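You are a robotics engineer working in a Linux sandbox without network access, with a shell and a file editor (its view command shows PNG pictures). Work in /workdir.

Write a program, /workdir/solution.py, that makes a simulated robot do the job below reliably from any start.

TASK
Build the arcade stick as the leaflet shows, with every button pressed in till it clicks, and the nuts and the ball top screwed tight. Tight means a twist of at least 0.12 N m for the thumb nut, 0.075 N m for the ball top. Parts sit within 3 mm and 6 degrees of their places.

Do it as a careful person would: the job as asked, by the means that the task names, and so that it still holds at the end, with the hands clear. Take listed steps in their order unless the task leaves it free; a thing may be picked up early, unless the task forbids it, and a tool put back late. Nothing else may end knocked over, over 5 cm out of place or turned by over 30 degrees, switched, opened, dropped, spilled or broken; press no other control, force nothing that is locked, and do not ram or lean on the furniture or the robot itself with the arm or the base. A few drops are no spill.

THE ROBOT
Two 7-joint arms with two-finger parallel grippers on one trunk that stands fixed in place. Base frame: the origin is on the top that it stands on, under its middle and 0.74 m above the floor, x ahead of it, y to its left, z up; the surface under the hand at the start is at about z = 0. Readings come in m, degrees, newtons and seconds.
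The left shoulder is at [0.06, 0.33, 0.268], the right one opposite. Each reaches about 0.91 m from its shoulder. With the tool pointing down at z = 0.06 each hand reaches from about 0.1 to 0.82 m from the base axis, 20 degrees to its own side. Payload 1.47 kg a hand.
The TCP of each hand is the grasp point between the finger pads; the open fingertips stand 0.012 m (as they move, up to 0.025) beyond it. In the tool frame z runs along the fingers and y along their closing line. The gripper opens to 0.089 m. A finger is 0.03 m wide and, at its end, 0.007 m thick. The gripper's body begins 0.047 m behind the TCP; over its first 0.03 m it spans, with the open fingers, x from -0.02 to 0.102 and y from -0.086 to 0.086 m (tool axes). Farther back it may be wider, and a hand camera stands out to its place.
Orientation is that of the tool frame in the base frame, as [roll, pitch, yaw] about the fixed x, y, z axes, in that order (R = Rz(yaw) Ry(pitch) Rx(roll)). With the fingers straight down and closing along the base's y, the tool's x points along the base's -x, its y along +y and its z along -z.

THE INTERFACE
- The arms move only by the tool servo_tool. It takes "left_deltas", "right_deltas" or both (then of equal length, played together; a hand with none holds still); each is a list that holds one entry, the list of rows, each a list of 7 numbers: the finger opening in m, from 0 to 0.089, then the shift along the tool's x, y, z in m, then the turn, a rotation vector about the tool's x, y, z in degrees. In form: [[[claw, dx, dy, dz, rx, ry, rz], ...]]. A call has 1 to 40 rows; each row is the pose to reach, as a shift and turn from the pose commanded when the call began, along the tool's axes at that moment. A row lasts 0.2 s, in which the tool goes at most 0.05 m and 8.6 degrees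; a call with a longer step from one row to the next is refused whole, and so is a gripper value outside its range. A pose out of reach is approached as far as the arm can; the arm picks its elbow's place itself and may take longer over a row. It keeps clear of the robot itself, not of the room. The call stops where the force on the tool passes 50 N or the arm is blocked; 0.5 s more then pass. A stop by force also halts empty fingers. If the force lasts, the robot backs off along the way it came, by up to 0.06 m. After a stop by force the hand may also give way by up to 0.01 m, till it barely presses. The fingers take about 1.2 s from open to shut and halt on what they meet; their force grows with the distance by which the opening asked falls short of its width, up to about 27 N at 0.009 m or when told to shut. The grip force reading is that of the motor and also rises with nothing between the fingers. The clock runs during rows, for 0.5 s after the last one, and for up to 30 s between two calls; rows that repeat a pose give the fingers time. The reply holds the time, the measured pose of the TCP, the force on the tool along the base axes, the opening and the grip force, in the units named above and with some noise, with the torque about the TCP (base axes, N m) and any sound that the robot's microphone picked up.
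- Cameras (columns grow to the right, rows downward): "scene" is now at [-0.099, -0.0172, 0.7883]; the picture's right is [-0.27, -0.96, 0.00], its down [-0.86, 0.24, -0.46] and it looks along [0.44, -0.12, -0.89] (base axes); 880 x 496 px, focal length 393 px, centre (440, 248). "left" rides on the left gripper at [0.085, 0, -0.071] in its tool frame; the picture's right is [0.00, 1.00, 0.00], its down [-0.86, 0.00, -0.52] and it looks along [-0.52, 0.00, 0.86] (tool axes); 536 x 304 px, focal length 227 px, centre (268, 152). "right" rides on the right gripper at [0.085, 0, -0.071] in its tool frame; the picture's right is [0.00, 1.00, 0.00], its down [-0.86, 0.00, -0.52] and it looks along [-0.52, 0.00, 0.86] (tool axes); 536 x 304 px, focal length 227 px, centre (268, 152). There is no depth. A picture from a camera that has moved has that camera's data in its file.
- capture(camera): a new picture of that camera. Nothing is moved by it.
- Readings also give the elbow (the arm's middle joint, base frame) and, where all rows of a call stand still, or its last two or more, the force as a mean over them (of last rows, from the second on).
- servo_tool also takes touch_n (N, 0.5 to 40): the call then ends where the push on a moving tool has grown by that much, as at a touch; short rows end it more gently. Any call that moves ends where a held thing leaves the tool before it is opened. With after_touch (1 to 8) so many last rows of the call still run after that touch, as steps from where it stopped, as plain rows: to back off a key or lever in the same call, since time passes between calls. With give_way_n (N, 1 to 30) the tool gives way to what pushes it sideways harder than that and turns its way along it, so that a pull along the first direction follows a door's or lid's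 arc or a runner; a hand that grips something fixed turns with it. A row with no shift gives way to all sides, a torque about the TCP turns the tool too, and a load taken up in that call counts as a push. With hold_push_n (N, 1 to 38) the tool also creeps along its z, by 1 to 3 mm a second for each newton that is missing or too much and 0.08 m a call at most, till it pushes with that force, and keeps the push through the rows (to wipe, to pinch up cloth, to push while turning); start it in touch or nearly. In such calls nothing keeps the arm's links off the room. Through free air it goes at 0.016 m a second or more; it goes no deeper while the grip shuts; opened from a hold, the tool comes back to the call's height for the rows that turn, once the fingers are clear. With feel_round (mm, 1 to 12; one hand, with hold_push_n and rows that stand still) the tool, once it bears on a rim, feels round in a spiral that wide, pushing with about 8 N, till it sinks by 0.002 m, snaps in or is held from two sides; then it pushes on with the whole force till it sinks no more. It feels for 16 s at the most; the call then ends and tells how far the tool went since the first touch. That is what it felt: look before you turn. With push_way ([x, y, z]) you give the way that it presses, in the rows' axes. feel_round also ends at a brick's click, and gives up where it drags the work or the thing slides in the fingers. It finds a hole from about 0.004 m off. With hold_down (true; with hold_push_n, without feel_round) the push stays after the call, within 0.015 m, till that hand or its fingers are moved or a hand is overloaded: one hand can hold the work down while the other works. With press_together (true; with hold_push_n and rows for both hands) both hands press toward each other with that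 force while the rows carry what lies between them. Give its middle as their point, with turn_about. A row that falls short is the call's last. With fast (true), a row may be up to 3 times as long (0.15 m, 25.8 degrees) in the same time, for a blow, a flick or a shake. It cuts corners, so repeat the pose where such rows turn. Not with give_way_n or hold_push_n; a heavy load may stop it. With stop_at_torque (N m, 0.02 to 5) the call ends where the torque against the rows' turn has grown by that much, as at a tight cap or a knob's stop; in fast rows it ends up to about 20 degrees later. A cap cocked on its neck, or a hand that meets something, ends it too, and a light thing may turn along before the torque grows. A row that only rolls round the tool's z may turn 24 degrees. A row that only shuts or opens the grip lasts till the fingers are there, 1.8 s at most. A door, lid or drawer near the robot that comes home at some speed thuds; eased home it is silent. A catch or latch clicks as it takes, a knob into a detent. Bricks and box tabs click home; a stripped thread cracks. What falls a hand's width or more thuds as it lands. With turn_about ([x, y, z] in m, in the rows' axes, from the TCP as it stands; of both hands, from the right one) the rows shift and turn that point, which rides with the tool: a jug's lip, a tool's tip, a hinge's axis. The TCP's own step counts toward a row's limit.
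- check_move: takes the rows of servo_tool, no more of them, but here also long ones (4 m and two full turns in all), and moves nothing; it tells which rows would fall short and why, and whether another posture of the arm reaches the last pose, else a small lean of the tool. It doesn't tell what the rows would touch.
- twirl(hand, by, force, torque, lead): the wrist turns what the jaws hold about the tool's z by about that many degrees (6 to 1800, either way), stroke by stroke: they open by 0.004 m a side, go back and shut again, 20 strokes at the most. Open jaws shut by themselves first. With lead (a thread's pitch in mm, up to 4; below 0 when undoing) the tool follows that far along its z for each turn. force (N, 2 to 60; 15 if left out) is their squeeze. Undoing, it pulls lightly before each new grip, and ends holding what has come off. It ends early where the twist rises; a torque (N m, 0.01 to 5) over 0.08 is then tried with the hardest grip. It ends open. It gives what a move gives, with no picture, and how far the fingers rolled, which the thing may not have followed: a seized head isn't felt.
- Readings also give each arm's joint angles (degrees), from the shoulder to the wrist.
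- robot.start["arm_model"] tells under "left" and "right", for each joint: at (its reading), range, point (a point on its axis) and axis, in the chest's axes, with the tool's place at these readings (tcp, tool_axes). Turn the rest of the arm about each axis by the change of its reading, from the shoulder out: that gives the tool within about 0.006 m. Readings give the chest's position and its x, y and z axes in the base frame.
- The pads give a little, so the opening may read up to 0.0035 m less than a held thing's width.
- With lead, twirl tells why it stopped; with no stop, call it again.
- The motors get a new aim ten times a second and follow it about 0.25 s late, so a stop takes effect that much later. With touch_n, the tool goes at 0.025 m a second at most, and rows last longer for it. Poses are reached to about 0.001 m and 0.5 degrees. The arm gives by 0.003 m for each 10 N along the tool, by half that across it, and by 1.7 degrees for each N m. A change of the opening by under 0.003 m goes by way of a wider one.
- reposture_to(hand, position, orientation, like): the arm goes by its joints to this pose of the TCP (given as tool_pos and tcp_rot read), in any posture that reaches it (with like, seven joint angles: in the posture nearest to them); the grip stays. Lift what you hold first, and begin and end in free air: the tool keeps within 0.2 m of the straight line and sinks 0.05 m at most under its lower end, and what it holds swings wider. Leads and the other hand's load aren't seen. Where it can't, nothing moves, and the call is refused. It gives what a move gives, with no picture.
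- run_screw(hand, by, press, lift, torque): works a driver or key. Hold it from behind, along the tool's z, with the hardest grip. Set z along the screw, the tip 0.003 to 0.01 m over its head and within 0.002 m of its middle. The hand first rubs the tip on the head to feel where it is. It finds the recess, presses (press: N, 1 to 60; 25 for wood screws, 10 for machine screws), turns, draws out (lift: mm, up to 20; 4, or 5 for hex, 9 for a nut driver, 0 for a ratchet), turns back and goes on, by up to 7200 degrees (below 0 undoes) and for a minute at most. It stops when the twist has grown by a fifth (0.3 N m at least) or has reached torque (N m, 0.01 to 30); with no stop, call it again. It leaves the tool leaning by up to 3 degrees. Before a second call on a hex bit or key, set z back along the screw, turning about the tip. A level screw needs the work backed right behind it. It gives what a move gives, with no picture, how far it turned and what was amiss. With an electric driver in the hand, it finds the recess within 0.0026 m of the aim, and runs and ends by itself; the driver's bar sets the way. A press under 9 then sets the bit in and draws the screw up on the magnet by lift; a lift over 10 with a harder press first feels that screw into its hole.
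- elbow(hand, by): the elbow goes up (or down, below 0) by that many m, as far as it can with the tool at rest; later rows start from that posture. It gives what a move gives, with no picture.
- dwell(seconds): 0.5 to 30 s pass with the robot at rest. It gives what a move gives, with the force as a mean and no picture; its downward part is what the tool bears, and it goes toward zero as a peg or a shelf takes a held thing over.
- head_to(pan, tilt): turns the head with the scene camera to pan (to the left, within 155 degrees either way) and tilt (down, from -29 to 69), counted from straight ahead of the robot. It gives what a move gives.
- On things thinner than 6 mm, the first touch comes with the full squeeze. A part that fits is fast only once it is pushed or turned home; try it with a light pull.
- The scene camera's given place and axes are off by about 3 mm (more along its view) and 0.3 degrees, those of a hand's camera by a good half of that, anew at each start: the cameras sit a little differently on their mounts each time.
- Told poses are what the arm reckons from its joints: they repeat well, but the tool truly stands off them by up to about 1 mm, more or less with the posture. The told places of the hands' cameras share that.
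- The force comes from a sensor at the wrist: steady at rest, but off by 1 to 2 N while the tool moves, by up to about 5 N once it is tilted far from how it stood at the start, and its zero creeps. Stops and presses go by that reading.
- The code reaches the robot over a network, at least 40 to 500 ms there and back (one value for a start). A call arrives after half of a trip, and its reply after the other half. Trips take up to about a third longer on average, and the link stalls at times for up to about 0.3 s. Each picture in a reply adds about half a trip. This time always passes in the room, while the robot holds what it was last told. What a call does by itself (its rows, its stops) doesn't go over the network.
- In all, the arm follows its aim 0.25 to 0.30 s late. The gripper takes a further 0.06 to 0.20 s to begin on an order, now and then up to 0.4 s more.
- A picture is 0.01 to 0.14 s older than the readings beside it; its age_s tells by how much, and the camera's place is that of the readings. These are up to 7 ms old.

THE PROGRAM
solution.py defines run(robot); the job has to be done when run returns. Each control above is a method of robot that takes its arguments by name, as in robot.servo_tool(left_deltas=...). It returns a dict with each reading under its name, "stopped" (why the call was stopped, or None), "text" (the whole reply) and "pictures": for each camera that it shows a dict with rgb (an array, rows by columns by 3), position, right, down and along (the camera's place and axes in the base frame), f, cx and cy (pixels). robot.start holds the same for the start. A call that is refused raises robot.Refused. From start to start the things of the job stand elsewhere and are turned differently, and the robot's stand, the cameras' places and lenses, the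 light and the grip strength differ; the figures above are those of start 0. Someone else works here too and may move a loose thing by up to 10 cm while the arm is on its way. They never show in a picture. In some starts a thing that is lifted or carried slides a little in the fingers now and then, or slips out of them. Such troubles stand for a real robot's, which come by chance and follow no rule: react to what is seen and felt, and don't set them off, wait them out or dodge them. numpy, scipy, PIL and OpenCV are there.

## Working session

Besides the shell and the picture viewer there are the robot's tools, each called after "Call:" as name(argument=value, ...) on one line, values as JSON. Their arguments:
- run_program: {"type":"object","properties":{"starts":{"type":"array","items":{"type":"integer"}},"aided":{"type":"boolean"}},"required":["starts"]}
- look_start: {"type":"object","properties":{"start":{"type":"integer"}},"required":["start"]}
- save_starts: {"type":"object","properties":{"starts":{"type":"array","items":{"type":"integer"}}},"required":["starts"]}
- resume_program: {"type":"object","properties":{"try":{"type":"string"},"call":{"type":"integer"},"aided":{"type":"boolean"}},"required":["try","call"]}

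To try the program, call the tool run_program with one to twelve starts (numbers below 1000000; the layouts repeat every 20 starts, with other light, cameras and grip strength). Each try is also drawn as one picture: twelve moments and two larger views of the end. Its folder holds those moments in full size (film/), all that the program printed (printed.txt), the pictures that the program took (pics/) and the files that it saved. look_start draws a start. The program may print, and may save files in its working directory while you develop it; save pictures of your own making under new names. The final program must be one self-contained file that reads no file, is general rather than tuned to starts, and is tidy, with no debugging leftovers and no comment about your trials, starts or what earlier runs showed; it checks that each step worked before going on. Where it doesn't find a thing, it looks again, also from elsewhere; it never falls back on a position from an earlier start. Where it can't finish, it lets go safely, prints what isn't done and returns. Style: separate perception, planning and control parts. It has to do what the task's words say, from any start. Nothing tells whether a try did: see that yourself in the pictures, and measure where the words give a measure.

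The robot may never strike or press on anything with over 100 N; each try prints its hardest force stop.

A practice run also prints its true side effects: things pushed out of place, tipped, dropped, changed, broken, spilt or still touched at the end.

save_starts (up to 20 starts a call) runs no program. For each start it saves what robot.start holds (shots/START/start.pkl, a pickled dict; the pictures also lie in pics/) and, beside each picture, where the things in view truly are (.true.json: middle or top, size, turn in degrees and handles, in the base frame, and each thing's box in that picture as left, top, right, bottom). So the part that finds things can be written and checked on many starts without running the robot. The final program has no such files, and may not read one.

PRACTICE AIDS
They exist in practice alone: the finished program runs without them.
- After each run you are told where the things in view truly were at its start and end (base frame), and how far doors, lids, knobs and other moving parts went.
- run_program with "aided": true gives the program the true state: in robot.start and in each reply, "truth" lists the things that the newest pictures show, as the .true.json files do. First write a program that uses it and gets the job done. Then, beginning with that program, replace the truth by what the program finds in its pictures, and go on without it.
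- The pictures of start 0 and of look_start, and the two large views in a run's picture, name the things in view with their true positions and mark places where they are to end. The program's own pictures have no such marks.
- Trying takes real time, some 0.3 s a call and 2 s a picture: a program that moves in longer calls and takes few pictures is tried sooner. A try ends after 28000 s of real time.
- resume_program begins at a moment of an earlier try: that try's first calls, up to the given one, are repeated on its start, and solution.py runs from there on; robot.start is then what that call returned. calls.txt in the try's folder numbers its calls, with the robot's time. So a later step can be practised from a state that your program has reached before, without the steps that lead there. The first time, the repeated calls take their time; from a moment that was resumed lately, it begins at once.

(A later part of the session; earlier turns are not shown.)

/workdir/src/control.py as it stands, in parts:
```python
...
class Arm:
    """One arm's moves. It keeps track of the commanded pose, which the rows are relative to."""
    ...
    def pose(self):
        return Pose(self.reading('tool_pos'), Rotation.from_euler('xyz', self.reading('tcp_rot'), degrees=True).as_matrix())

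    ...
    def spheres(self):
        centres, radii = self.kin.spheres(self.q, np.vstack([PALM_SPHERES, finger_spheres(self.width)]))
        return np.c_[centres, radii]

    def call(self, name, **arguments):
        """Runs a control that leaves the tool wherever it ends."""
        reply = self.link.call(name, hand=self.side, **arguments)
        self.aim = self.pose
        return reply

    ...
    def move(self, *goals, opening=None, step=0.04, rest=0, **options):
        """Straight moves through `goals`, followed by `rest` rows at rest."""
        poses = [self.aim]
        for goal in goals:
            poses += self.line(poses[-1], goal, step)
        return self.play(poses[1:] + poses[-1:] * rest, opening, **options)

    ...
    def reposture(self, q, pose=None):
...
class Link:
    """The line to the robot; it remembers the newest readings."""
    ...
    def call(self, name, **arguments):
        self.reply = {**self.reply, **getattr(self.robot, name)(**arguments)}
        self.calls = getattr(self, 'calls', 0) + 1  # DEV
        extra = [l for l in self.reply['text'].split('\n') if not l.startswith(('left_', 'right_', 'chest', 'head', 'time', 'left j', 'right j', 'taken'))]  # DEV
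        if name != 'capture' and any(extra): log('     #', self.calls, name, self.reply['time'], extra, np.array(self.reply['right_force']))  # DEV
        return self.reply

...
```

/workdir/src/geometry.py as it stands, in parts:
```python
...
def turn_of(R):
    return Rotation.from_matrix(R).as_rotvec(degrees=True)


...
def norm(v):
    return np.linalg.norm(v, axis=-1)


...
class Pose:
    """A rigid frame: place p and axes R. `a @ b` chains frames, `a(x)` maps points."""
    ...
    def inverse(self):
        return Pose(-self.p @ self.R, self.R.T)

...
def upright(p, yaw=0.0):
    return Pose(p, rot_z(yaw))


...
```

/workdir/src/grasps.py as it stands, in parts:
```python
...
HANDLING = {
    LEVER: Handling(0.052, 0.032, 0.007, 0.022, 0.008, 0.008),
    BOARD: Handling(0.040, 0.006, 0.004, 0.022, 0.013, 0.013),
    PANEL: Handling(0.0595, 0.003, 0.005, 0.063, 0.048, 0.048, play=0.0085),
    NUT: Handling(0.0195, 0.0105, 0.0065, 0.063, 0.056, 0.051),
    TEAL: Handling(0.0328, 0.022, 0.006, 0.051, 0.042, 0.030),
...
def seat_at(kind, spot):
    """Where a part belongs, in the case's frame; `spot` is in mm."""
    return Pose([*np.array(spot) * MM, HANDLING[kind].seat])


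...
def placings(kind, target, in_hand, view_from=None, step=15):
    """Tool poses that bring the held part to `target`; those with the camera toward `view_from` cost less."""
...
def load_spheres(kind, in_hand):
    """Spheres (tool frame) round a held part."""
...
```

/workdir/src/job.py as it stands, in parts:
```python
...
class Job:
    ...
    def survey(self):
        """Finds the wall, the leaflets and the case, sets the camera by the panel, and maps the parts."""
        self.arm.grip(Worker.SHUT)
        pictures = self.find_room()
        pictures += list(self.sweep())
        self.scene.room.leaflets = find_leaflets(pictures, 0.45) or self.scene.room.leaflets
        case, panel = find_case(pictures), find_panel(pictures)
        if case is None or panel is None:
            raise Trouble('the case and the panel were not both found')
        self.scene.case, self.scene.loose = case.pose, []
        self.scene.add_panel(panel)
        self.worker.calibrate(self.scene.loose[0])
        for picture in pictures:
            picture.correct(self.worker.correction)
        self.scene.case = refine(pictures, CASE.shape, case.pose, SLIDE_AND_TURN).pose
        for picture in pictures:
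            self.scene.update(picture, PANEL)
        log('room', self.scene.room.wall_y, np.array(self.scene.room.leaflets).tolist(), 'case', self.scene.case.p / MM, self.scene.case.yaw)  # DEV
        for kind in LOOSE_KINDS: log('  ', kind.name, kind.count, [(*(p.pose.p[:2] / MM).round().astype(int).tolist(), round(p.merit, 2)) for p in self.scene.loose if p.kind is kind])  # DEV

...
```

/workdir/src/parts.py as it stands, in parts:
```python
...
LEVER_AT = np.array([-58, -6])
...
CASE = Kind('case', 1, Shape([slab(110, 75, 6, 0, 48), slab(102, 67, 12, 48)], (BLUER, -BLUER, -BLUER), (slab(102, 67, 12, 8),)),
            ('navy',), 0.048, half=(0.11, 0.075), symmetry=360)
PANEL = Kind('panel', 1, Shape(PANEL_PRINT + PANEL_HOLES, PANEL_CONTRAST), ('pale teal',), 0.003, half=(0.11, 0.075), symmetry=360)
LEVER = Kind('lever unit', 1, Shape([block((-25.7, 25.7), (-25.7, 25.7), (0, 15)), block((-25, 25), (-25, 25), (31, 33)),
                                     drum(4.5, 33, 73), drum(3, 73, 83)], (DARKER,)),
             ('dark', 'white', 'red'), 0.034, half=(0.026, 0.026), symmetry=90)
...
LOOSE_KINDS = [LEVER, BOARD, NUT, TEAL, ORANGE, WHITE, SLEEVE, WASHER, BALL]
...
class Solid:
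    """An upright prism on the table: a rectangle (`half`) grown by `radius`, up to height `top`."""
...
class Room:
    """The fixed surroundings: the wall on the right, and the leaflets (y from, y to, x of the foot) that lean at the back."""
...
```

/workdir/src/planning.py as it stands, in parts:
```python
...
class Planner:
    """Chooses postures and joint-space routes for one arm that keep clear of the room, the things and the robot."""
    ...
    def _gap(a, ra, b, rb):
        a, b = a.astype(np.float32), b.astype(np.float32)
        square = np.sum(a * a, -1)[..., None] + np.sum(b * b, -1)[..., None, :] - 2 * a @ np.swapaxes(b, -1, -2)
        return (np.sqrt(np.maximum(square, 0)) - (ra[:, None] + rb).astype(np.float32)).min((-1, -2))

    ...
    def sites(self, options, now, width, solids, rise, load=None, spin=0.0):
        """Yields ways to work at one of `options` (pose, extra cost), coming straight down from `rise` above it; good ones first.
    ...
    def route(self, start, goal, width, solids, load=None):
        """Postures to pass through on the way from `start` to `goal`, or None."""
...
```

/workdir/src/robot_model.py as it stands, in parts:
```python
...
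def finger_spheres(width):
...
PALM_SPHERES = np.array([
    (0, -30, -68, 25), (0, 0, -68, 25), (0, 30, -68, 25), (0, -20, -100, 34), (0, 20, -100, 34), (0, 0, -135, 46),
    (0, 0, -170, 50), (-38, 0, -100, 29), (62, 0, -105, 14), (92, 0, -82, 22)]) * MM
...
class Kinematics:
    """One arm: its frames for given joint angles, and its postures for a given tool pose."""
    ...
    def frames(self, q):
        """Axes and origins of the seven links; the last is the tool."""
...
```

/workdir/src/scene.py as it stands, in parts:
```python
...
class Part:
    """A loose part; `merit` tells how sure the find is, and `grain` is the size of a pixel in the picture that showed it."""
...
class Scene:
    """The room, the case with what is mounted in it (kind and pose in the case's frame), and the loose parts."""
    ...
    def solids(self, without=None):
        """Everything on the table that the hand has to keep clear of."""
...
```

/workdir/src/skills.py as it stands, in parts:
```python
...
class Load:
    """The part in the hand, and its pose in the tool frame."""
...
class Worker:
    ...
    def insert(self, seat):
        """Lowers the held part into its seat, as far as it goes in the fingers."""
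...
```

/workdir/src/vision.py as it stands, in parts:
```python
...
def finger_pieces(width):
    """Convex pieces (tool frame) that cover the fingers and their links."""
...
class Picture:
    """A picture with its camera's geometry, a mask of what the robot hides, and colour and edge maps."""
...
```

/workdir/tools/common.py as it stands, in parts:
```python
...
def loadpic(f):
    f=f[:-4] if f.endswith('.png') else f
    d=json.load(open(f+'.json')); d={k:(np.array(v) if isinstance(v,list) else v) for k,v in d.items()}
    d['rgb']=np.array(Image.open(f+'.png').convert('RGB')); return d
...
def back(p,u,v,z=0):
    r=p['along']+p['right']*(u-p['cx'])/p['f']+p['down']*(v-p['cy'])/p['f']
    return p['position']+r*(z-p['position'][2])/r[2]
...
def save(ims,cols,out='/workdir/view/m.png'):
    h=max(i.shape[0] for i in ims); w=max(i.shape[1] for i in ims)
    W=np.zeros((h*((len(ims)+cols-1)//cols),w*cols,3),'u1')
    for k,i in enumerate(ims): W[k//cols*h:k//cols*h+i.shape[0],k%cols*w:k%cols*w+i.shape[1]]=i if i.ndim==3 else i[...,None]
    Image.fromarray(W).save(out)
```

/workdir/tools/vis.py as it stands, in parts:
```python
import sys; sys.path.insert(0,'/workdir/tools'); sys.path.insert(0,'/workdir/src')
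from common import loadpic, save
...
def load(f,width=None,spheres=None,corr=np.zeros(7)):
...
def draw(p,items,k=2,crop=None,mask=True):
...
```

```bash
cd /workdir && cut -c1-260 runs/019_start40/log.txt; echo; tail -12 runs/019_start42/log.txt | cut -c1-260; tail -12 runs/019_start42/calls.txt | cut -c1-300
```

```text
  picture 5 10.0 [ 365.6 -300.3  344.8] [-89. -37.  69. 103.  20. 120. 152.]
  picture 9 16.5 [363.9 110.7 185. ] [-75. -10. 137. 122. -33.  41.  87.]
  picture 13 23.6 [ 363.7 -124.2  185.2] [ 13. -36.  31. 163.  -6.  25.  48.]
  picture 16 28.0 [ 368.8 -341.6  185.2] [ -0. -51.   7. 174. -22.  34.  51.]
  picture 19 33.7 [ 222.8 -359.8  169.6] [-73. -34.  65. 145.  13.  97. 151.]
  picture 22 39.4 [ 104.3 -124.3  185.1] [-21.  65. 142. 162. -51. 106. 147.]
  picture 26 45.6 [103.6 110.9 185.5] [ 16.  25.  91. 124. -55.  79. 131.]
  picture 30 54.5 [255.3 101.5 141.8] [  0.  18.  69. 123. -21.  52. -59.]
  picture 33 58.8 [255.4 101.5 141.8] [ 18.  10.  49. 124. -10.  50.  43.]
  picture 36 63.1 [255.5 101.3 141.5] [ 30.   8.  36. 124.  -6.  49. 150.]
calibration [-0.26  0.54  2.25 -0.07  0.01  0.01  0.08] [283.07 131.78  12.  ] 3.019719812980836 0.8467947699413545 0.8764607679465777
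room -0.499396240755341 [[-0.3280000000000156, 0.11799999999997524, 0.5275000000000005], [0.13949999999997442, 0.45549999999996804, 0.5400000000000005]] case [264.84 -80.25   0.  ] -90.05881756273631
   lever unit 1 []
   encoder board 1 [(476, 232, np.float64(0.88))]
   thumb nut 4 [(446, -379, np.float64(1.02)), (457, -175, np.float64(0.97)), (378, -38, np.float64(0.95)), (72, -152, np.float64(0.96))]
   teal button 3 [(316, -244, np.float64(0.87)), (217, -306, np.float64(0.91)), (116, -216, np.float64(0.88))]
   orange button 3 [(404, -196, np.float64(0.98)), (338, -371, np.float64(0.91)), (282, -449, np.float64(0.86))]
   white button 3 [(282, -385, np.float64(0.98)), (259, -236, np.float64(1.04)), (149, -55, np.float64(1.04))]
   shaft sleeve 1 [(458, 7, np.float64(0.74))]
   dust washer 1 [(460, 70, np.float64(1.04))]
   ball top 1 [(445, -272, np.float64(0.82))]
STEP lever unit [-58  -6] 37 65.9
  picture 41 78.5 [313.9 160.4 185.3] [ 52.  14.  21. 113. -45.  53. 100.]
  picture 44 84.2 [314.  -74.5 185.2] [ 23. -36.  34. 161. -11.  32.  63.]
 approach lever unit [442.78 -51.37   0.  ]  1.3
  picture 48 92.0 [442.9 -51.1 142.2] [ 19.   7.  17. 124.  -3.  50.  21.]
   seen [443.   -51.24   0.  ] 2.3 0.52 1.0 TRUE [443, -51, 42] yaw 17.0 tilt 0 z [0.0, 0.083]
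   grip 0.052 [-0.18  0.3   0.07]
 insert lever unit 3.6
  picture 55 106.0 [259.2 -21.5 176.7] [-11. -37.  62. 140.  36.  64. 118.]
   held [-0.31  0.41 -0.  ] [258.74 -21.46 129.9 ] -90.8 0.54 0.76 TRUE [259, -22, 171] yaw -90.0 tilt 0 z [0.13, 0.213]
   case [264.49 -81.23] -89.97 0.56 0.43
     # 57 servo_tool 111.2 ["stopped in row 5 (right hand): the force on the tool changed by as much as was asked; the commanded pose now lies on the row's line, as far along as the tool got"] [-0.1  0.  -1.4]
   left 12.0 [0.44 0.13] TRUE [259, -24, 62] yaw -89.0 tilt 1 z [0.02, 0.103]
     # 58 servo_tool 117.5 ['the right tool went since the first touch: [-0.0013, 0.0008, -0.0115]', 'stopped in row 2 (right hand): it sank and bears again, or is held from two sides; the commanded pose is now the measured one'] [-0.1  0.5 -2. ]
   left -0.1 [-0.46  1.23] TRUE [258, -23, 50] yaw -90.0 tilt 0 z [0.008, 0.091]
  picture 62 122.6 [258.1 -22.4 176.6] [ -9. -36.  60. 141.  36.  62. 118.]
   case [264.15 -79.92] -90.15 0.5 0.5
   sits lever unit [0.06 0.3 ] 0.65 1.0
STEP encoder board [40 30] 62 122.6
 approach encoder board [476.3  231.62   0.  ] leaning 5.8
  picture 66 129.5 [471.7 229.1 124.3] [ 64.  34. -11. 100. -32.  17.  56.]
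   seen [476.21 232.04   0.  ] -0.1 0.82 1.0 TRUE [477, 232, 6] yaw 29.0 tilt 0 z [0.0, 0.011]
   grip 0.04 [ 0.21  0.32 -0.19]
  picture 73 142.2 [451.2 206.7 124. ] [ 64.  29. -11. 112. -12.   5.  22.]
     # 75 servo_tool 147.7 ["stopped in row 4 (right hand): the force on the tool changed by as much as was asked; the commanded pose now lies on the row's line, as far along as the tool got"] [0.  0.2 1. ]
 approach encoder board [455.06 210.51   0.  ]  1.2
  picture 81 156.3 [455.2 210.4 120.4] [54. 46.  0. 67.  0. 66.  9.]
   seen [454.82 210.44   0.  ] 0.1 0.74 1.0 TRUE [455, 211, 6] yaw 45.0 tilt 0 z [0.0, 0.011]
   grip 0.04 [0.12 0.14 0.22]
 insert encoder board 10.1
  picture 88 170.2 [ 294.3 -120.2  155.6] [ 20. -27.  22. 154.  12.  52. 122.]
   held [ 1.02  0.19 -0.  ] [ 293.9  -121.01  129.8 ] -90.7 0.58 0.81 TRUE [294, -121, 135] yaw -90.0 tilt 0 z [0.13, 0.141]
   case [264.49 -80.52] -90.43 0.54 0.7
     # 90 servo_tool 176.0 ["stopped in row 5 (right hand): the force on the tool changed by as much as was asked; the commanded pose now lies on the row's line, as far along as the tool got"] [ 0.2 -0.1  0.6]
   left -0.1 [-0.12  0.5 ] TRUE [295, -120, 19] yaw -90.0 tilt 0 z [0.013, 0.024]
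  picture 94 181.0 [ 294.5 -119.8  155.7] [ 18. -27.  23. 154.  13.  53. 122.]
   case [264.56 -80.54] -90.36 0.51 0.8
   sits encoder board [-0.62  0.35] 0.59 1.0
STEP panel (0, 0) 94 181.0
 approach panel [283.14 131.63  12.  ]  3.4
  picture 98 191.8 [282.2 140.4 129.8] [  49.   40.    5.   80.   24.   92. -142.]
   seen [283.29 131.71  12.  ] -0.1 0.85 0.67 TRUE [283, 132, 14] yaw 3.0 tilt 0 z [0.012, 0.015]
   grip 0.0595 [0.26 0.11 0.31]
  picture 105 204.6 [383.5 -81.  154. ] [  22.   -9.   -1.  147.   60.   48. -120.]
   case [265.21 -80.06] -89.71 0.45 0.33
TROUBLE the case is not where it was 105
  picture 109 209.4 [383.3 -80.3 153.7] [  22.   -9.   -0.  147.   60.   48. -120.]
   case [265.43 -80.55] -89.8 0.46 0.33
TROUBLE it found no way there; nothing moved 110
  picture 114 219.6 [ 274.3 -199.7  153.7] [ -11.  -39.    8.  169.   49.   70. -128.]
   case [266.21 -82.88] -88.93 0.47 0.14
TROUBLE it found no way there; nothing moved 116
TROUBLE it found no way there; nothing moved 116

   ball top 1 [(503, -612, np.float64(0.91))]
STEP lever unit [-58  -6] 34 57.5
 approach lever unit [ 418.04 -245.66    0.  ]  1.1
  picture 38 67.8 [ 417.8 -245.3  142. ] [ 36. -13. -22. 145.  -7.  48.  18.]
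   seen [ 418.26 -245.94    0.  ] 0.7 0.53 1.0 TRUE [419, -246, 42] yaw -180.0 tilt 0 z [0.0, 0.083]
   grip 0.0519 [-0.3   0.1  -0.03]
TROUBLE it found no way there; nothing moved 43
TROUBLE it found no way there; nothing moved 43
TROUBLE it found no way there; nothing moved 43
TROUBLE it found no way there; nothing moved 43
  picture 46 83.9 [ 440.  -240.2  141.7] [ 50. -10. -36. 141.  -8.  47.  20.]
     # 48 servo_tool 88.9 ["stopped in row 4 (right hand): the force on the tool changed by as much as was asked; the commanded pose now lies on the row's line, as far along as the tool got"] [-0.2  0.1  0.3]
40 72.6 s servo_tool
41 74.1 s servo_tool
42 76.4 s servo_tool
43 79.0 s reposture_to
44 82.7 s reposture_to
45 83.9 s dwell
46 84.0 s capture
47 87.2 s servo_tool
48 88.9 s servo_tool
49 90.2 s servo_tool
50 91.7 s servo_tool
51 93.0 s servo_tool
```

```bash
cd /workdir && cat > tools/st.py <<'E'
import sys,os; sys.path.insert(0,'/workdir/tools'); sys.path.insert(0,'/workdir/src'); os.chdir('/tmp')
from vis import draw,save,loadpic,glob,time
from job import *
import pickle,functools
np.set_printoptions(precision=2,suppress=True,linewidth=190)
KN={k.name:k for k in LOOSE_KINDS+[PANEL,CASE]}
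@functools.lru_cache(None)
def states(run):
    out={}
    with open(glob.glob(f'/workdir/runs/{run}')[0]+'/states.pkl','rb') as f:
        while True:
            try: n,s=pickle.load(f); out[n]=s
            except EOFError: return out
def get(run,n,corr=None):
    S=states(run); s=S[n]; r=s['reply']
    files=sorted(glob.glob(f'/workdir/runs/{run}/pics/*_right.png'),key=lambda f:int(os.path.basename(f).split('_')[0]))
    files=files[len(files)-len(S):]; f=files[sorted(S).index(n)]
    tool=Pose(r['right_tool_pos'],Rotation.from_euler('xyz',r['right_tcp_rot'],degrees=True).as_matrix())
    p=Picture(loadpic(f),S[max(S)]['correction'] if corr is None else corr,np.vstack([s['rest'],s['spheres']]),[tool(x) for x in finger_pieces(r['right_width'])])
    sc=Scene(Room(*s['room'])); sc.case=s['case'] and Pose(*s['case']); sc.mounted=[(KN[k],Pose(x)) for k,x in s['mounted']]
    sc.loose=[Part(KN[a[0]],Pose(a[1],a[2]),*a[3:]) for a in s['loose']]; sc.stands=[Solid(**d) for d in s['stands']]
    p.scene,p.tool,p.reply,p.file,p.n=sc,tool,r,f,n; p.load=s['load'] and Load(KN[s['load'][0]],Pose(*s['load'][1:]))
    return p
E
cat > /tmp/v1.py <<'E'
import sys; sys.path.insert(0,'/workdir/tools')
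from st import *
R='019_start40'; ims=[]
p=get(R,48); ims.append(draw(p,[(LEVER,upright([.443,-.0512,0],17),'')],k=4,crop=560,mask=False))
p=get(R,55); ims.append(draw(p,[(LEVER,p.tool@p.load.in_hand,'')],k=2.5,crop=560,mask=False))
p=get('019_start42',38); ims.append(draw(p,[(LEVER,upright([.4183,-.246,0],0),'')],k=4,crop=560,mask=False))
save(ims,3,'/workdir/view/a.png'); ims=[]
for n in (55,62,88,94):
    p=get(R,n); ims.append(draw(p,[(CASE,upright([.2645,-.0805,0],-90),'')],k=1.8,mask=False))
save(ims,2)
E
python3 /tmp/v1.py
```

```text
(no output)
```

View /workdir/view/a.png

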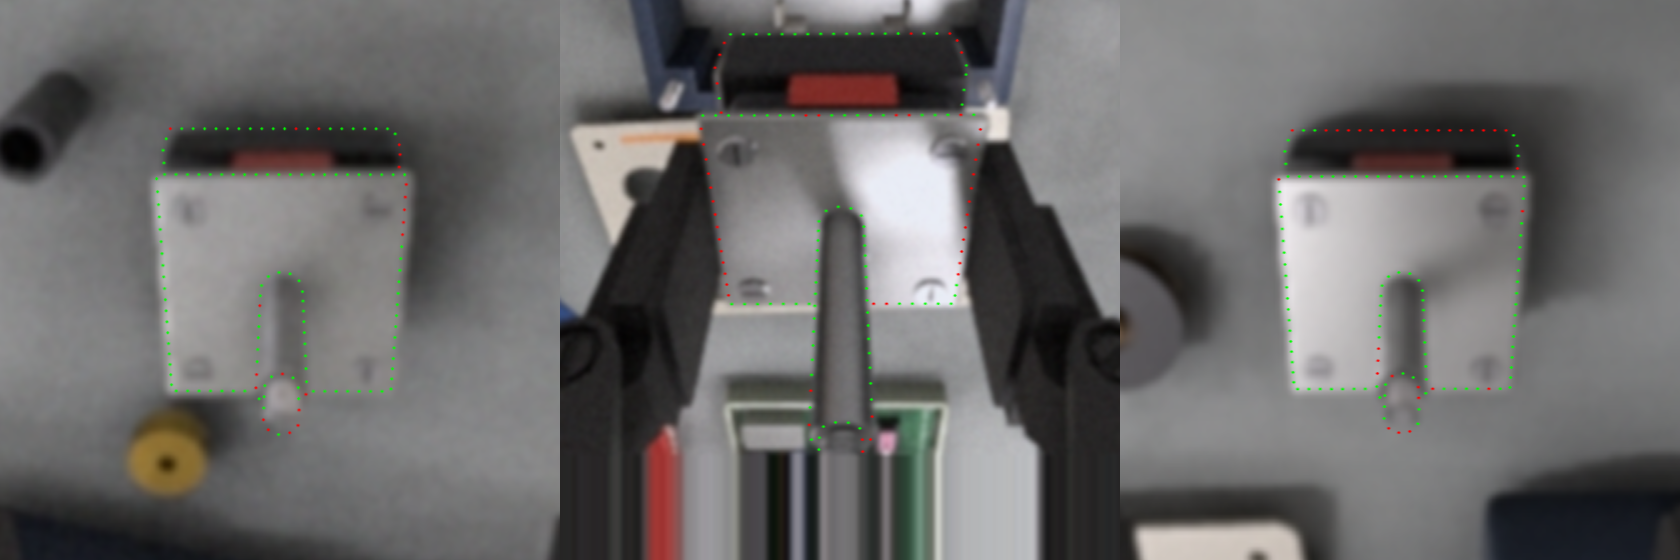

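View /workdir/view/m.png

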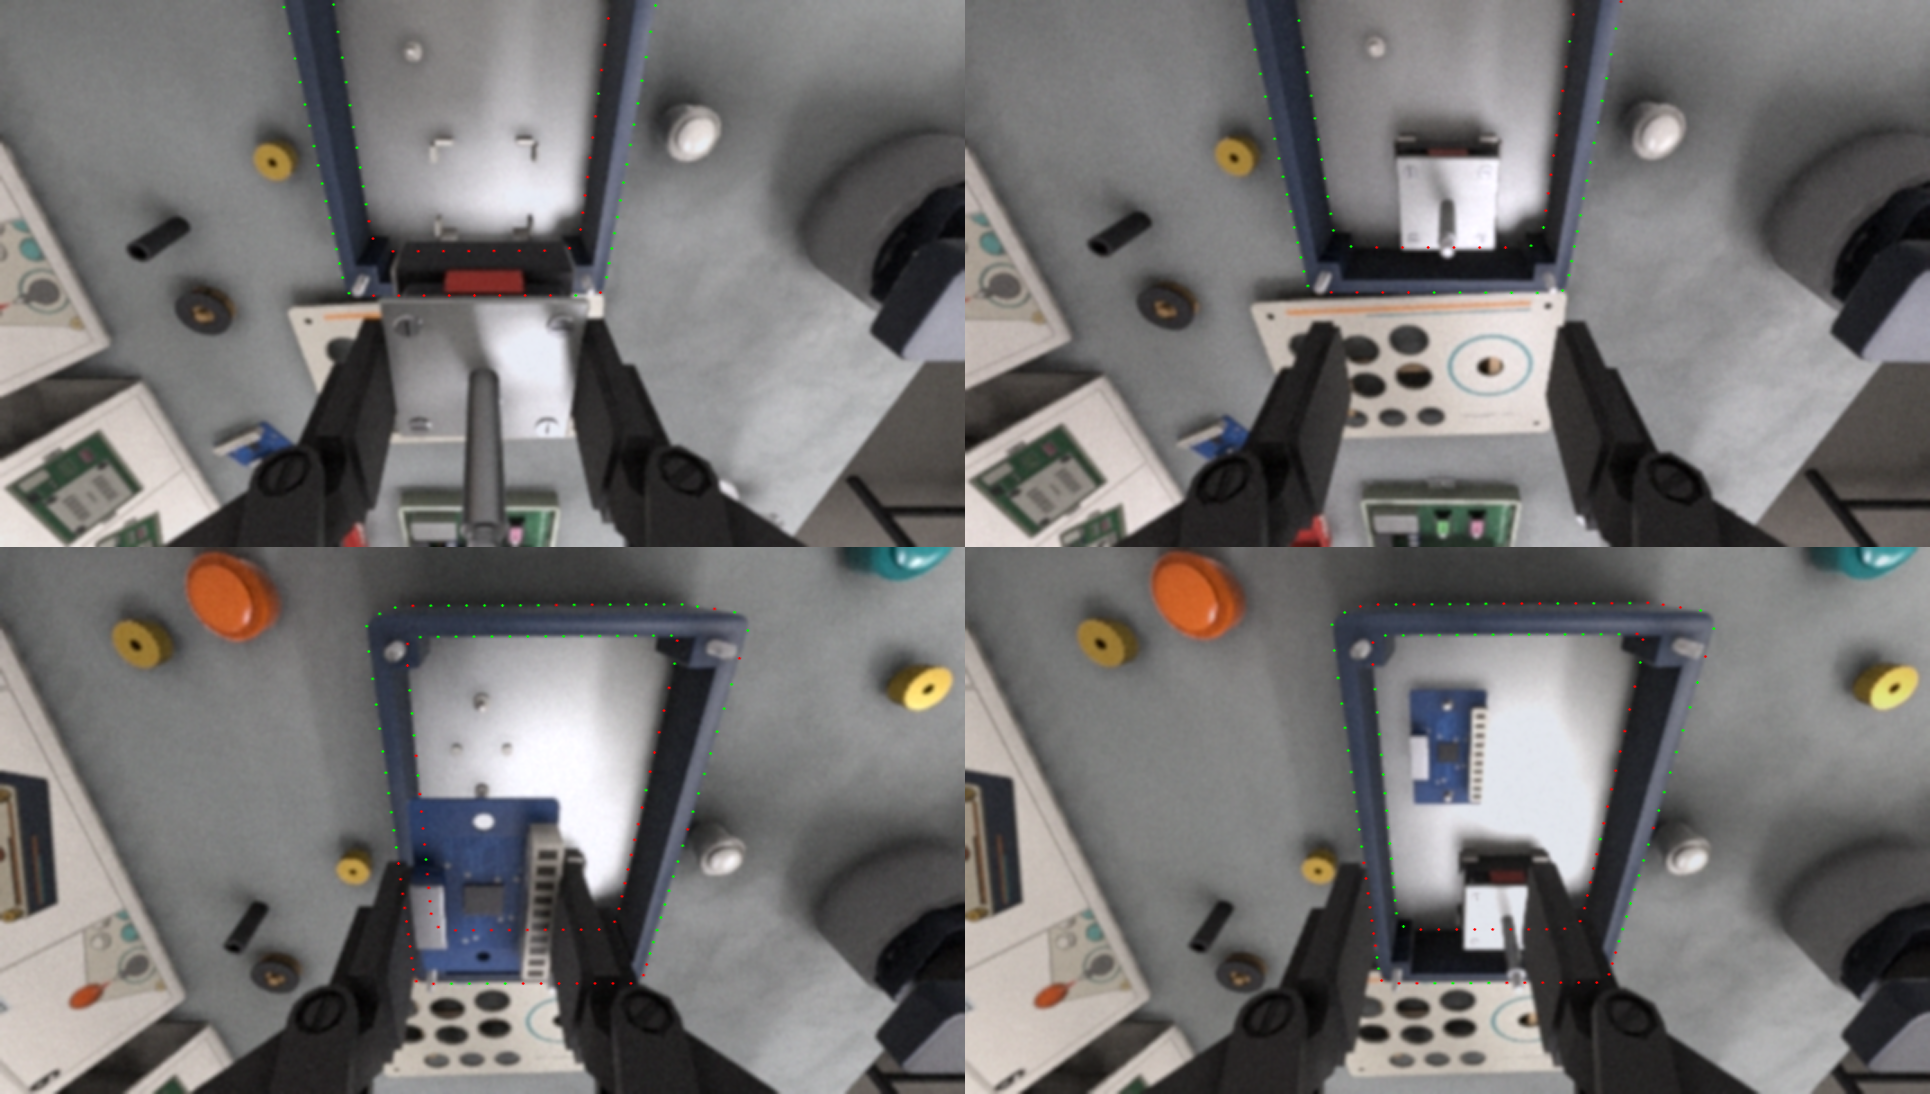

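```bash
cd /workdir && cat >> tools/st.py <<'E'
def planner(p):
    st=pickle.load(open('/workdir/shots/0/start.pkl','rb'))
    K=Kinematics(st['arm_model']['right'],np.array(p.reply['chest position'])); return Planner(K,p.scene,states(p.run)[p.n]['rest'])
E
sed -i 's/p.scene,p.tool,p.reply,p.file,p.n=sc,tool,r,f,n;/p.scene,p.tool,p.reply,p.file,p.n,p.run=sc,tool,r,f,n,run;/' tools/st.py
cat > /tmp/v2.py <<'E'
import sys; sys.path.insert(0,'/workdir/tools')
from st import *
for run,n,kind,spot in (('019_start40',114,PANEL,(0,0)),('019_start40',109,PANEL,(0,0)),('019_start42',46,LEVER,LEVER_AT)):
    p=get(run,n); P=planner(p); H=HANDLING[kind]; q=np.array(p.reply['right_joint angles'])
    if kind is LEVER: q=np.array([36,-13,-22,145,-7,48,18.])
    print('now',q, p.scene.case.p, p.reply['chest position'],p.reply['chest axes'])
    ls=load_spheres(kind,p.load.in_hand)
    for s in itertools.islice(P.sites(placings(kind,p.scene.case@seat_at(kind,spot),p.load.in_hand,p.scene.case.p),q,H.width+.002,p.scene.solids(),0.13-H.enters,ls),3):
        print(s.q,s.hover.p,s.cost,np.array(P.route(q,s.q,H.width,p.scene.solids(),ls)), P.kin.tool(s.q).p-s.hover.p, turn_of(P.kin.tool(s.q).R@s.hover.R.T))
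E
python3 /tmp/v2.py; grep -n "" runs/019_start40/calls.txt | sed -n '100,122p'; ls runs/019_start40
```

```text
now [ -10.8  -38.8    7.6  168.6   49.3   70.3 -128.3] [ 0.27 -0.08  0.  ] [0.0001, 0.0001, 0.2679] [[1.0, 0.0, 0.0], [0.0, 1.0, 0.0], [0.0, 0.0, 1.0]]
[   8.59    0.97    1.15  149.81 -116.5   -48.29   40.79] [ 0.27 -0.08  0.15] 5.692033564487733 [[  -9.72  -42.84   10.76  160.15   25.87   54.03 -100.52]
 [  -0.57  -20.94    5.96  154.98  -45.31    2.87  -29.86]
 [   8.59    0.97    1.15  149.81 -116.5   -48.29   40.79]] [-0.  0.  0.] [0.   0.01 0.01]
[ 144.8    59.86 -123.13  163.83   87.03   91.67 -123.85] [ 0.27 -0.08  0.15] 6.945187889968254 [[   7.75  -34.15   24.32  145.95   40.47   76.53 -104.24]
 [  61.56    3.73  -47.92  141.48   66.28   92.66 -103.41]
 [ 115.37   41.62 -120.16  137.01   92.09  108.78 -102.59]
 [ 144.8    59.86 -123.13  163.83   87.03   91.67 -123.85]] [ 0. -0.  0.] [-0.03 -0.01 -0.01]
[ 135.6    74.12 -118.43  163.82   92.7   107.28 -123.89] [ 0.27 -0.08  0.15] 12.377468034406721 [[  61.29   20.32  -60.63  136.68   69.59  110.85 -125.33]
 [ 100.93   20.46 -108.15  144.78   84.81   77.41  -98.71]
 [ 135.6    74.12 -118.43  163.82   92.7   107.28 -123.89]] [ 0. -0.  0.] [-0.02 -0.01 -0.  ]
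now [  21.8   -8.8   -0.5  147.    60.3   48.1 -119.8] [ 0.26 -0.08  0.  ] [0.0001, 0.0001, 0.2679] [[1.0, 0.0, 0.0], [0.0, 1.0, 0.0], [0.0, 0.0, 1.0]]
[   0.79    0.51    8.9   150.38 -116.11  -47.98   40.83] [ 0.27 -0.08  0.15] 6.033456664515347 [[  16.21  -13.12   11.99  145.8    26.59   26.1   -71.55]
 [   8.5    -6.3    10.45  148.09  -44.76  -10.94  -15.36]
 [   0.79    0.51    8.9   150.38 -116.11  -47.98   40.83]] [-0.  0.  0.] [0.01 0.01 0.01]
[ 147.34   57.96 -124.55  164.32   86.36   88.72 -123.02] [ 0.27 -0.08  0.15] 6.161567294171766 [[  94.54    9.59  -52.06  119.61   82.01   72.26 -134.48]
 [ 119.05   31.72 -119.06  144.21   74.7    87.98 -120.18]
 [ 147.34   57.96 -124.55  164.32   86.36   88.72 -123.02]] [ 0. -0. -0.] [-0.03 -0.01 -0.01]
[ 137.6    72.2  -119.21  164.27   92.07  104.51 -123.21] [ 0.27 -0.08  0.15] 9.397113311883162 [[  57.13    9.48  -59.51  139.52   79.15   88.   -115.47]
 [  86.15   42.23 -104.01  153.81  107.01  115.55 -113.9 ]
 [ 137.6    72.2  -119.21  164.27   92.07  104.51 -123.21]] [ 0. -0.  0.] [-0.02 -0.01 -0.  ]
now [ 36. -13. -22. 145.  -7.  48.  18.] [ 0.26 -0.38  0.  ] [-0.0001, -0.0001, 0.2678] [[1.0, 0.0, 0.0], [0.0, 1.0, 0.0], [0.0, 0.0, 1.0]]
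[ 84.35 -46.93 -51.91 149.88 141.99 -68.77 -30.68] [ 0.26 -0.32  0.18] 4.696269023101973 [[ 60.17 -29.97 -36.96 147.44  67.49 -10.38  -6.34]
 [ 84.35 -46.93 -51.91 149.88 141.99 -68.77 -30.68]] [-0.  0. -0.] [0.04 0.07 0.03]
[ 81.99 -44.61 -51.21 149.47 143.68 -67.21 -33.42] [ 0.26 -0.32  0.18] 4.748927160299557 [[ 58.99 -28.8  -36.6  147.23  68.34  -9.61  -7.71]
 [ 81.99 -44.61 -51.21 149.47 143.68 -67.21 -33.42]] [-0.  0. -0.] [0.05 0.1  0.04]
[ 86.82 -49.55 -52.57 150.33 140.21 -70.57 -27.74] [ 0.26 -0.32  0.18] 4.883228652080009 [[ 61.41 -31.27 -37.29 147.66  66.61 -11.29  -4.87]
 [ 86.82 -49.55 -52.57 150.33 140.21 -70.57 -27.74]] [-0.  0. -0.] [0.02 0.05 0.02]
100:100 196.9 s servo_tool
101:101 198.5 s servo_tool
102:102 200.5 s servo_tool
103:103 203.2 s reposture_to
104:104 204.6 s dwell
105:105 205.1 s capture
106:106 206.6 s servo_tool
107:107 207.9 s reposture_to
108:108 209.4 s dwell
109:109 210.0 s capture
110:110 213.1 s reposture_to
111:111 216.2 s reposture_to
112:112 218.1 s reposture_to
113:113 219.6 s dwell
114:114 220.0 s capture
115:115 222.3 s reposture_to
116:116 225.0 s reposture_to
calls.txt
film
film.png
log.txt
pics
printed.txt
solution.py
states.pkl
```

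```bash
cd /workdir && cat > /tmp/v3.py <<'E'
import sys; sys.path.insert(0,'/workdir/tools')
from st import *
def leg(p,a,b,tag):
    P=planner(p); K=P.kin; L=np.linspace(a,b,9); ax,o=K.frames(L); tr=o[6]
    print(tag,'stray',norm(tr-np.linspace(tr[0],tr[-1],9)).max().round(3),'z',tr[:,2],'tilt',np.degrees(np.arccos(-ax[6][:,2,2])).round())
    print('   xy',tr[:,:2].round(2).tolist())
    hand=np.vstack([PALM_SPHERES,finger_spheres(.05),load_spheres(p.load.kind,p.load.in_hand)]); c,r=K.spheres(L,hand); lo=np.r_[K.link_of,np.full(len(hand),6)]
    for near,far in ((lo<=1,lo>=4),(lo==2,lo>=5),(lo==3,lo==6),(lo==4,lo==6),(lo==0,lo==3),(lo==1,lo==3)): print('   ',P._gap(c[:,near],r[near],c[:,far],r[far])*1000)
    print('    pole',P._gap(c[:,lo>0],r[lo>0],P.rest_of_robot[:,:3],P.rest_of_robot[:,3])*1000)
    return K
p=get('019_start42',46)
K=leg(p,[60.17,-29.97,-36.96,147.44,67.49,-10.38,-6.34],[84.35,-46.93,-51.91,149.88,141.99,-68.77,-30.68],'refused')
leg(p,[36,-13,-22,145,-7,48,18.],[60.17,-29.97,-36.96,147.44,67.49,-10.38,-6.34],'ok')
p=get('019_start40',114)
leg(p,[8.5,-6.3,10.45,148.09,-44.76,-10.94,-15.36],[0.79,0.51,8.9,150.38,-116.11,-47.98,40.83],'refused?')
print(K.low,K.high)
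E
python3 /tmp/v3.py
```

```text
refused stray 0.073 z [0.31 0.3  0.29 0.26 0.24 0.21 0.19 0.18 0.18] tilt [60. 59. 56. 50. 43. 34. 23. 12.  0.]
   xy [[0.54, -0.23], [0.53, -0.26], [0.52, -0.28], [0.49, -0.3], [0.46, -0.32], [0.42, -0.32], [0.37, -0.33], [0.31, -0.33], [0.26, -0.32]]
    [138.5  133.49 130.34 129.17 129.98 132.65 137.01 124.96  78.75]
    [240.13 229.13 215.35 202.52 191.29 182.22 175.8  172.29 171.72]
    [112.81 105.62  97.62  88.85  79.36  69.16  58.33  46.89  34.92]
    [41.7  41.7  41.7  41.7  41.7  41.7  41.08 38.06 29.21]
    [184.94 183.77 182.6  181.42 180.25 179.07 177.9  176.72 175.54]
    [15.33 15.33 15.33 15.33 15.33 15.33 15.33 15.33 15.33]
    pole [237.27 242.06 246.96 251.94 256.98 262.05 267.12 272.17 277.18]
ok stray 0.087 z [0.14 0.16 0.19 0.22 0.26 0.28 0.3  0.31 0.31] tilt [ 1. 11. 22. 32. 41. 49. 55. 58. 60.]
   xy [[0.42, -0.24], [0.44, -0.21], [0.46, -0.18], [0.48, -0.16], [0.5, -0.16], [0.52, -0.17], [0.53, -0.18], [0.54, -0.2], [0.54, -0.23]]
    [177.45 174.08 170.69 167.33 163.86 159.43 153.19 145.19 138.5 ]
    [251.77 250.31 248.85 247.43 246.06 244.78 243.61 242.56 240.13]
    [138.58 138.57 137.63 135.77 132.97 129.27 124.66 119.16 112.81]
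    [41.7 41.7 41.7 41.7 41.7 41.7 41.7 41.7 41.7]
    [192.34 192.34 191.93 190.76 189.6  188.44 187.27 186.11 184.94]
    [15.33 15.33 15.33 15.33 15.33 15.33 15.33 15.33 15.33]
    pole [206.53 209.36 212.54 216.03 219.82 223.87 228.15 232.62 237.27]
refused? stray 0.045 z [0.22 0.21 0.21 0.2  0.19 0.18 0.17 0.16 0.15] tilt [46. 47. 48. 48. 47. 46. 44. 43. 42.]
   xy [[0.51, -0.09], [0.49, -0.07], [0.47, -0.06], [0.45, -0.05], [0.42, -0.05], [0.38, -0.05], [0.35, -0.05], [0.31, -0.06], [0.27, -0.08]]
    [174.78 175.83 176.45 176.62 176.32 167.79 158.39 150.92 134.63]
    [249.48 241.14 231.9  221.69 211.65 202.09 193.29 185.52 179.01]
    [112.36 107.85 103.02  97.86  92.38  86.6   80.53  74.18  67.56]
    [41.7 41.7 41.7 41.7 41.7 41.7 41.7 41.7 41.7]
    [179.26 178.27 177.27 176.27 175.27 174.27 173.27 172.26 171.26]
    [15.33 15.33 15.33 15.33 15.33 15.33 15.33 15.33 15.33]
    pole [198.12 198.39 198.72 199.09 199.51 199.98 182.87 140.75  97.01]
[-175. -116. -175.   -3. -175.  -95. -175.] [175. 118. 175. 181. 175. 178. 175.]
```

```bash
cd /workdir && cat > solution.py <<'E'
import sys; sys.path.insert(0,'/workdir/src')
from job import *
import pickle
np.set_printoptions(precision=2,suppress=True,linewidth=170)
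def run(robot):
    robot.start['arm_model']=pickle.load(open('/workdir/shots/0/start.pkl','rb'))['arm_model']
    link=Link(robot); A=Arm(link,'right'); A.opening=0.04
    print(A.q)
    b=np.array([84.35,-46.93,-51.91,149.88,141.99,-68.77,-30.68]); a=A.q
    for t in (1,0.9,0.8,0.7,0.6,0.4,0.6,0.7,0.8,0.9,1):
        try:
            A.reposture(a+(b-a)*t); print(t,'ok',A.q)
        except robot.Refused as e: print(t,'refused',str(e)[:60])
    g=A.kin.tool(b); back=A.aim.inverse()
    r=link.call('check_move',right_deltas=[[[0.04,*map(float,back(g.p)),*map(float,turn_of(back.R@g.R))]]]); print(r['text'][:400])
    print(A.move(g),A.q,A.pose.p-g.p)
E
```

```text
(no output)
```

Call:
resume_program(try="019_start42", call=43)

```text
start 42: the program ran to its end; ended at 84 s after 13 calls; force stops 0; side effects: stick lever is still touched; picture: runs/020_start42/film.png
truly, at the start (base frame, m): encoder board middle [0.478, -0.355, 0.006], turned 58.0 degrees; lever unit middle [0.419, -0.246, 0.042], turned -180.0 degrees; control panel middle [0.224, -0.145, 0.014], turned 2.0 degrees; shaft sleeve middle [0.501, -0.682, 0.019], turned -95.0 degrees; dust washer middle [0.399, -0.172, 0.011], turned 83.0 degrees; thumb nut middle [0.422, -0.488, 0.008], turned -49.0 degrees; thumb nut middle [0.409, -0.577, 0.008], turned -176.0 degrees; thumb nut middle [0.409, -0.725, 0.008], turned 112.0 degrees; thumb nut middle [0.463, -0.461, 0.008], turned 11.0 degrees; orange button middle [0.323, -0.719, 0.014], turned 92.0 degrees; orange button middle [0.291, -0.629, 0.014], turned -143.0 degrees; orange button middle [0.202, -0.723, 0.014], turned 25.0 degrees; teal button middle [0.2, -0.642, 0.014], turned -86.0 degrees; teal button middle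 [0.007, -0.629, 0.014], turned -70.0 degrees; teal button middle [0.124, -0.677, 0.014], turned 138.0 degrees; white button middle [0.155, -0.272, 0.014], turned 99.0 degrees
truly, at the end (base frame, m): encoder board middle [0.478, -0.355, 0.006], turned 58.0 degrees; lever unit middle [0.257, -0.323, 0.173], turned 90.0 degrees; control panel middle [0.224, -0.145, 0.014], turned 2.0 degrees; dust washer middle [0.399, -0.172, 0.011], turned 83.0 degrees; orange button middle [0.323, -0.719, 0.014], turned 92.0 degrees; orange button middle [0.202, -0.723, 0.014], turned 25.0 degrees; white button middle [0.155, -0.272, 0.014], turned 99.0 degrees; arcade stick case middle [0.265, -0.38, 0.031], turned -90.0 degrees; panel rest middle [0.224, -0.145, 0.006], turned 2.0 degrees; washer stand middle [0.399, -0.172, 0.008], turned 83.0 degrees; black thumb nut middle [0.313, 0.23, 0.052], turned -90.0 degrees; arcade stick leaflet middle [0.642, -0.388, 0.133], turned -90.0 degrees; burnt video chip middle [0.51, 0.312, 0.005], turned -90.0 degrees; system chip middle [0.263, 0.054, 0.017], turned -90.0 degrees; sound chip middle [0.227, 0.054, 0.017], turned -90.0 degrees; new memory chip middle [0.418, 0.205, 0.013], turned -90.0 degrees
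[ 60.8 -30.4 -37.9 147.8  66.1 -11.5  -5.3]
1 refused it found no way there; nothing moved
0.9 refused it found no way there; nothing moved
0.8 refused it found no way there; nothing moved
0.7 refused it found no way there; nothing moved
0.6 refused it found no way there; nothing moved
0.4 refused it found no way there; nothing moved
0.6 refused it found no way there; nothing moved
0.7 refused it found no way there; nothing moved
0.8 refused it found no way there; nothing moved
0.9 refused it found no way there; nothing moved
1 refused it found no way there; nothing moved
every row is in reach
None [-21.4 -63.6  21.6 167.7  19.4  75.2  73.7] [-0. -0.  0.]
```

```bash
cd /workdir && cat > solution.py <<'E'
import sys; sys.path.insert(0,'/workdir/src')
from job import *
import pickle
np.set_printoptions(precision=0,suppress=True,linewidth=170)
def run(robot):
    robot.start['arm_model']=pickle.load(open('/workdir/shots/0/start.pkl','rb'))['arm_model']
    link=Link(robot); A=Arm(link,'right'); A.opening=0.04
    def go(q,tag):
        try:
            A.reposture(np.array(q,float)); print(tag,'ok',A.q, (A.q-q)); return True
        except robot.Refused as e: print(tag,'refused',np.array(q))
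    b=np.array([84.35,-46.93,-51.91,149.88,141.99,-68.77,-30.68]); a=A.q
    for t in (0.05,0.1,0.2,0.3,0.4): go(a+(b-a)*t,t)
    a=np.array([40,-25,-20,140,0,10,0.]); go(a,'base')
    for j6 in (-10,-25,-40,-60): go(a+[0,0,0,0,0,j6-10,0],'j6')
    go(a,'base')
    for j5 in (45,80,100,130): go(a+[0,0,0,0,j5,0,0],'j5')
    for j6 in (-10,-25,-40,-60): go(a+[0,0,0,0,130,j6-10,0],'j56')
E
```

```text
(no output)
```

Call:
resume_program(try="019_start42", call=43)

```text
start 42: the program ran to its end; ended at 104 s after 19 calls; force stops 0; side effects: stick lever is still touched; picture: runs/021_start42/film.png
truly, at the start (base frame, m): encoder board middle [0.478, -0.355, 0.006], turned 58.0 degrees; lever unit middle [0.419, -0.246, 0.042], turned -180.0 degrees; control panel middle [0.224, -0.145, 0.014], turned 2.0 degrees; shaft sleeve middle [0.501, -0.682, 0.019], turned -95.0 degrees; dust washer middle [0.399, -0.172, 0.011], turned 83.0 degrees; thumb nut middle [0.422, -0.488, 0.008], turned -49.0 degrees; thumb nut middle [0.409, -0.577, 0.008], turned -176.0 degrees; thumb nut middle [0.409, -0.725, 0.008], turned 112.0 degrees; thumb nut middle [0.463, -0.461, 0.008], turned 11.0 degrees; orange button middle [0.323, -0.719, 0.014], turned 92.0 degrees; orange button middle [0.291, -0.629, 0.014], turned -143.0 degrees; orange button middle [0.202, -0.723, 0.014], turned 25.0 degrees; teal button middle [0.2, -0.642, 0.014], turned -86.0 degrees; teal button middle [0.007, -0.629, 0.014], turned -70.0 degrees; teal button middle [0.124, -0.677, 0.014], turned 138.0 degrees; white button middle [0.155, -0.272, 0.014], turned 99.0 degrees
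truly, at the end (base frame, m): encoder board middle [0.478, -0.355, 0.006], turned 58.0 degrees; lever unit middle [0.368, -0.422, 0.271], turned 45.0 degrees; control panel middle [0.224, -0.145, 0.014], turned 2.0 degrees; shaft sleeve middle [0.501, -0.682, 0.019], turned -95.0 degrees; dust washer middle [0.399, -0.172, 0.011], turned 83.0 degrees; thumb nut middle [0.422, -0.488, 0.008], turned -49.0 degrees; thumb nut middle [0.409, -0.577, 0.008], turned -176.0 degrees; thumb nut middle [0.409, -0.725, 0.008], turned 112.0 degrees; thumb nut middle [0.463, -0.461, 0.008], turned 11.0 degrees; orange button middle [0.323, -0.719, 0.014], turned 92.0 degrees; orange button middle [0.291, -0.629, 0.014], turned -143.0 degrees; teal button middle [0.007, -0.629, 0.014], turned -70.0 degrees; white button middle [0.155, -0.272, 0.014], turned 99.0 degrees; white button middle [0.254, -0.562, 0.014], turned -170.0 degrees; white button middle [0.139, -0.482, 0.014], turned -106.0 degrees; ball top middle [0.504, -0.61, 0.016], turned -145.0 degrees
0.05 ok [ 61. -31. -38. 149.  67. -14.  -4.] [-1.  0.  0.  1. -3.  0.  3.]
0.1 ok [ 64. -32. -40. 148.  74. -18.  -8.] [ 1. -0. -1. -0.  0. -0. -0.]
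0.2 ok [ 60. -32. -37. 149.  80. -20.  -8.] [-5.  2.  4.  0. -1.  3.  2.]
0.3 ok [ 64. -33. -39. 149.  90. -26. -13.] [-4.  2.  3.  0.  1.  3.  0.]
0.4 ok [ 67. -35. -41. 149.  98. -32. -16.] [-3.  2.  2.  0.  1.  3. -0.]
base refused [ 40. -25. -20. 140.   0.  10.   0.]
j6 refused [ 40. -25. -20. 140.   0. -10.   0.]
j6 refused [ 40. -25. -20. 140.   0. -25.   0.]
j6 ok [ 38. -25. -19. 140.  -1. -40.   1.] [-2.  0.  1. -0. -1.  0.  1.]
j6 ok [ 38. -25. -19. 140.  -1. -60.   2.] [-2.  0.  1. -0. -1.  0.  2.]
base ok [ 39. -25. -19. 140.   0.  10.  -0.] [-1.  0.  1.  0.  0. -0. -0.]
j5 ok [ 41. -25. -20. 140.  44.  10.   1.] [ 1.  0. -0.  0. -1. -0.  1.]
j5 ok [ 38. -24. -19. 140.  80.  10.   0.] [-2.  0.  1. -0. -0.  0.  0.]
j5 ok [ 41. -25. -21. 140.  99.  10.   1.] [ 1.  0. -1.  0. -1. -0.  1.]
j5 ok [ 38. -24. -18. 140. 129.  10.   2.] [-2.  0.  2.  0. -1.  0.  2.]
j56 ok [ 40. -25. -19. 141. 124. -10.   7.] [-0. -0.  1.  1. -6.  0.  7.]
j56 ok [ 40. -25. -20. 140. 129. -25.   2.] [ 0. -0.  0.  0. -1.  0.  2.]
j56 ok [ 39. -25. -20. 140. 130. -40.  -0.] [-1.  0.  0. -0.  0.  0. -0.]
j56 ok [ 38. -25. -19. 140. 130. -59.  -0.] [-2.  0.  1.  0.  0.  1. -0.]
```

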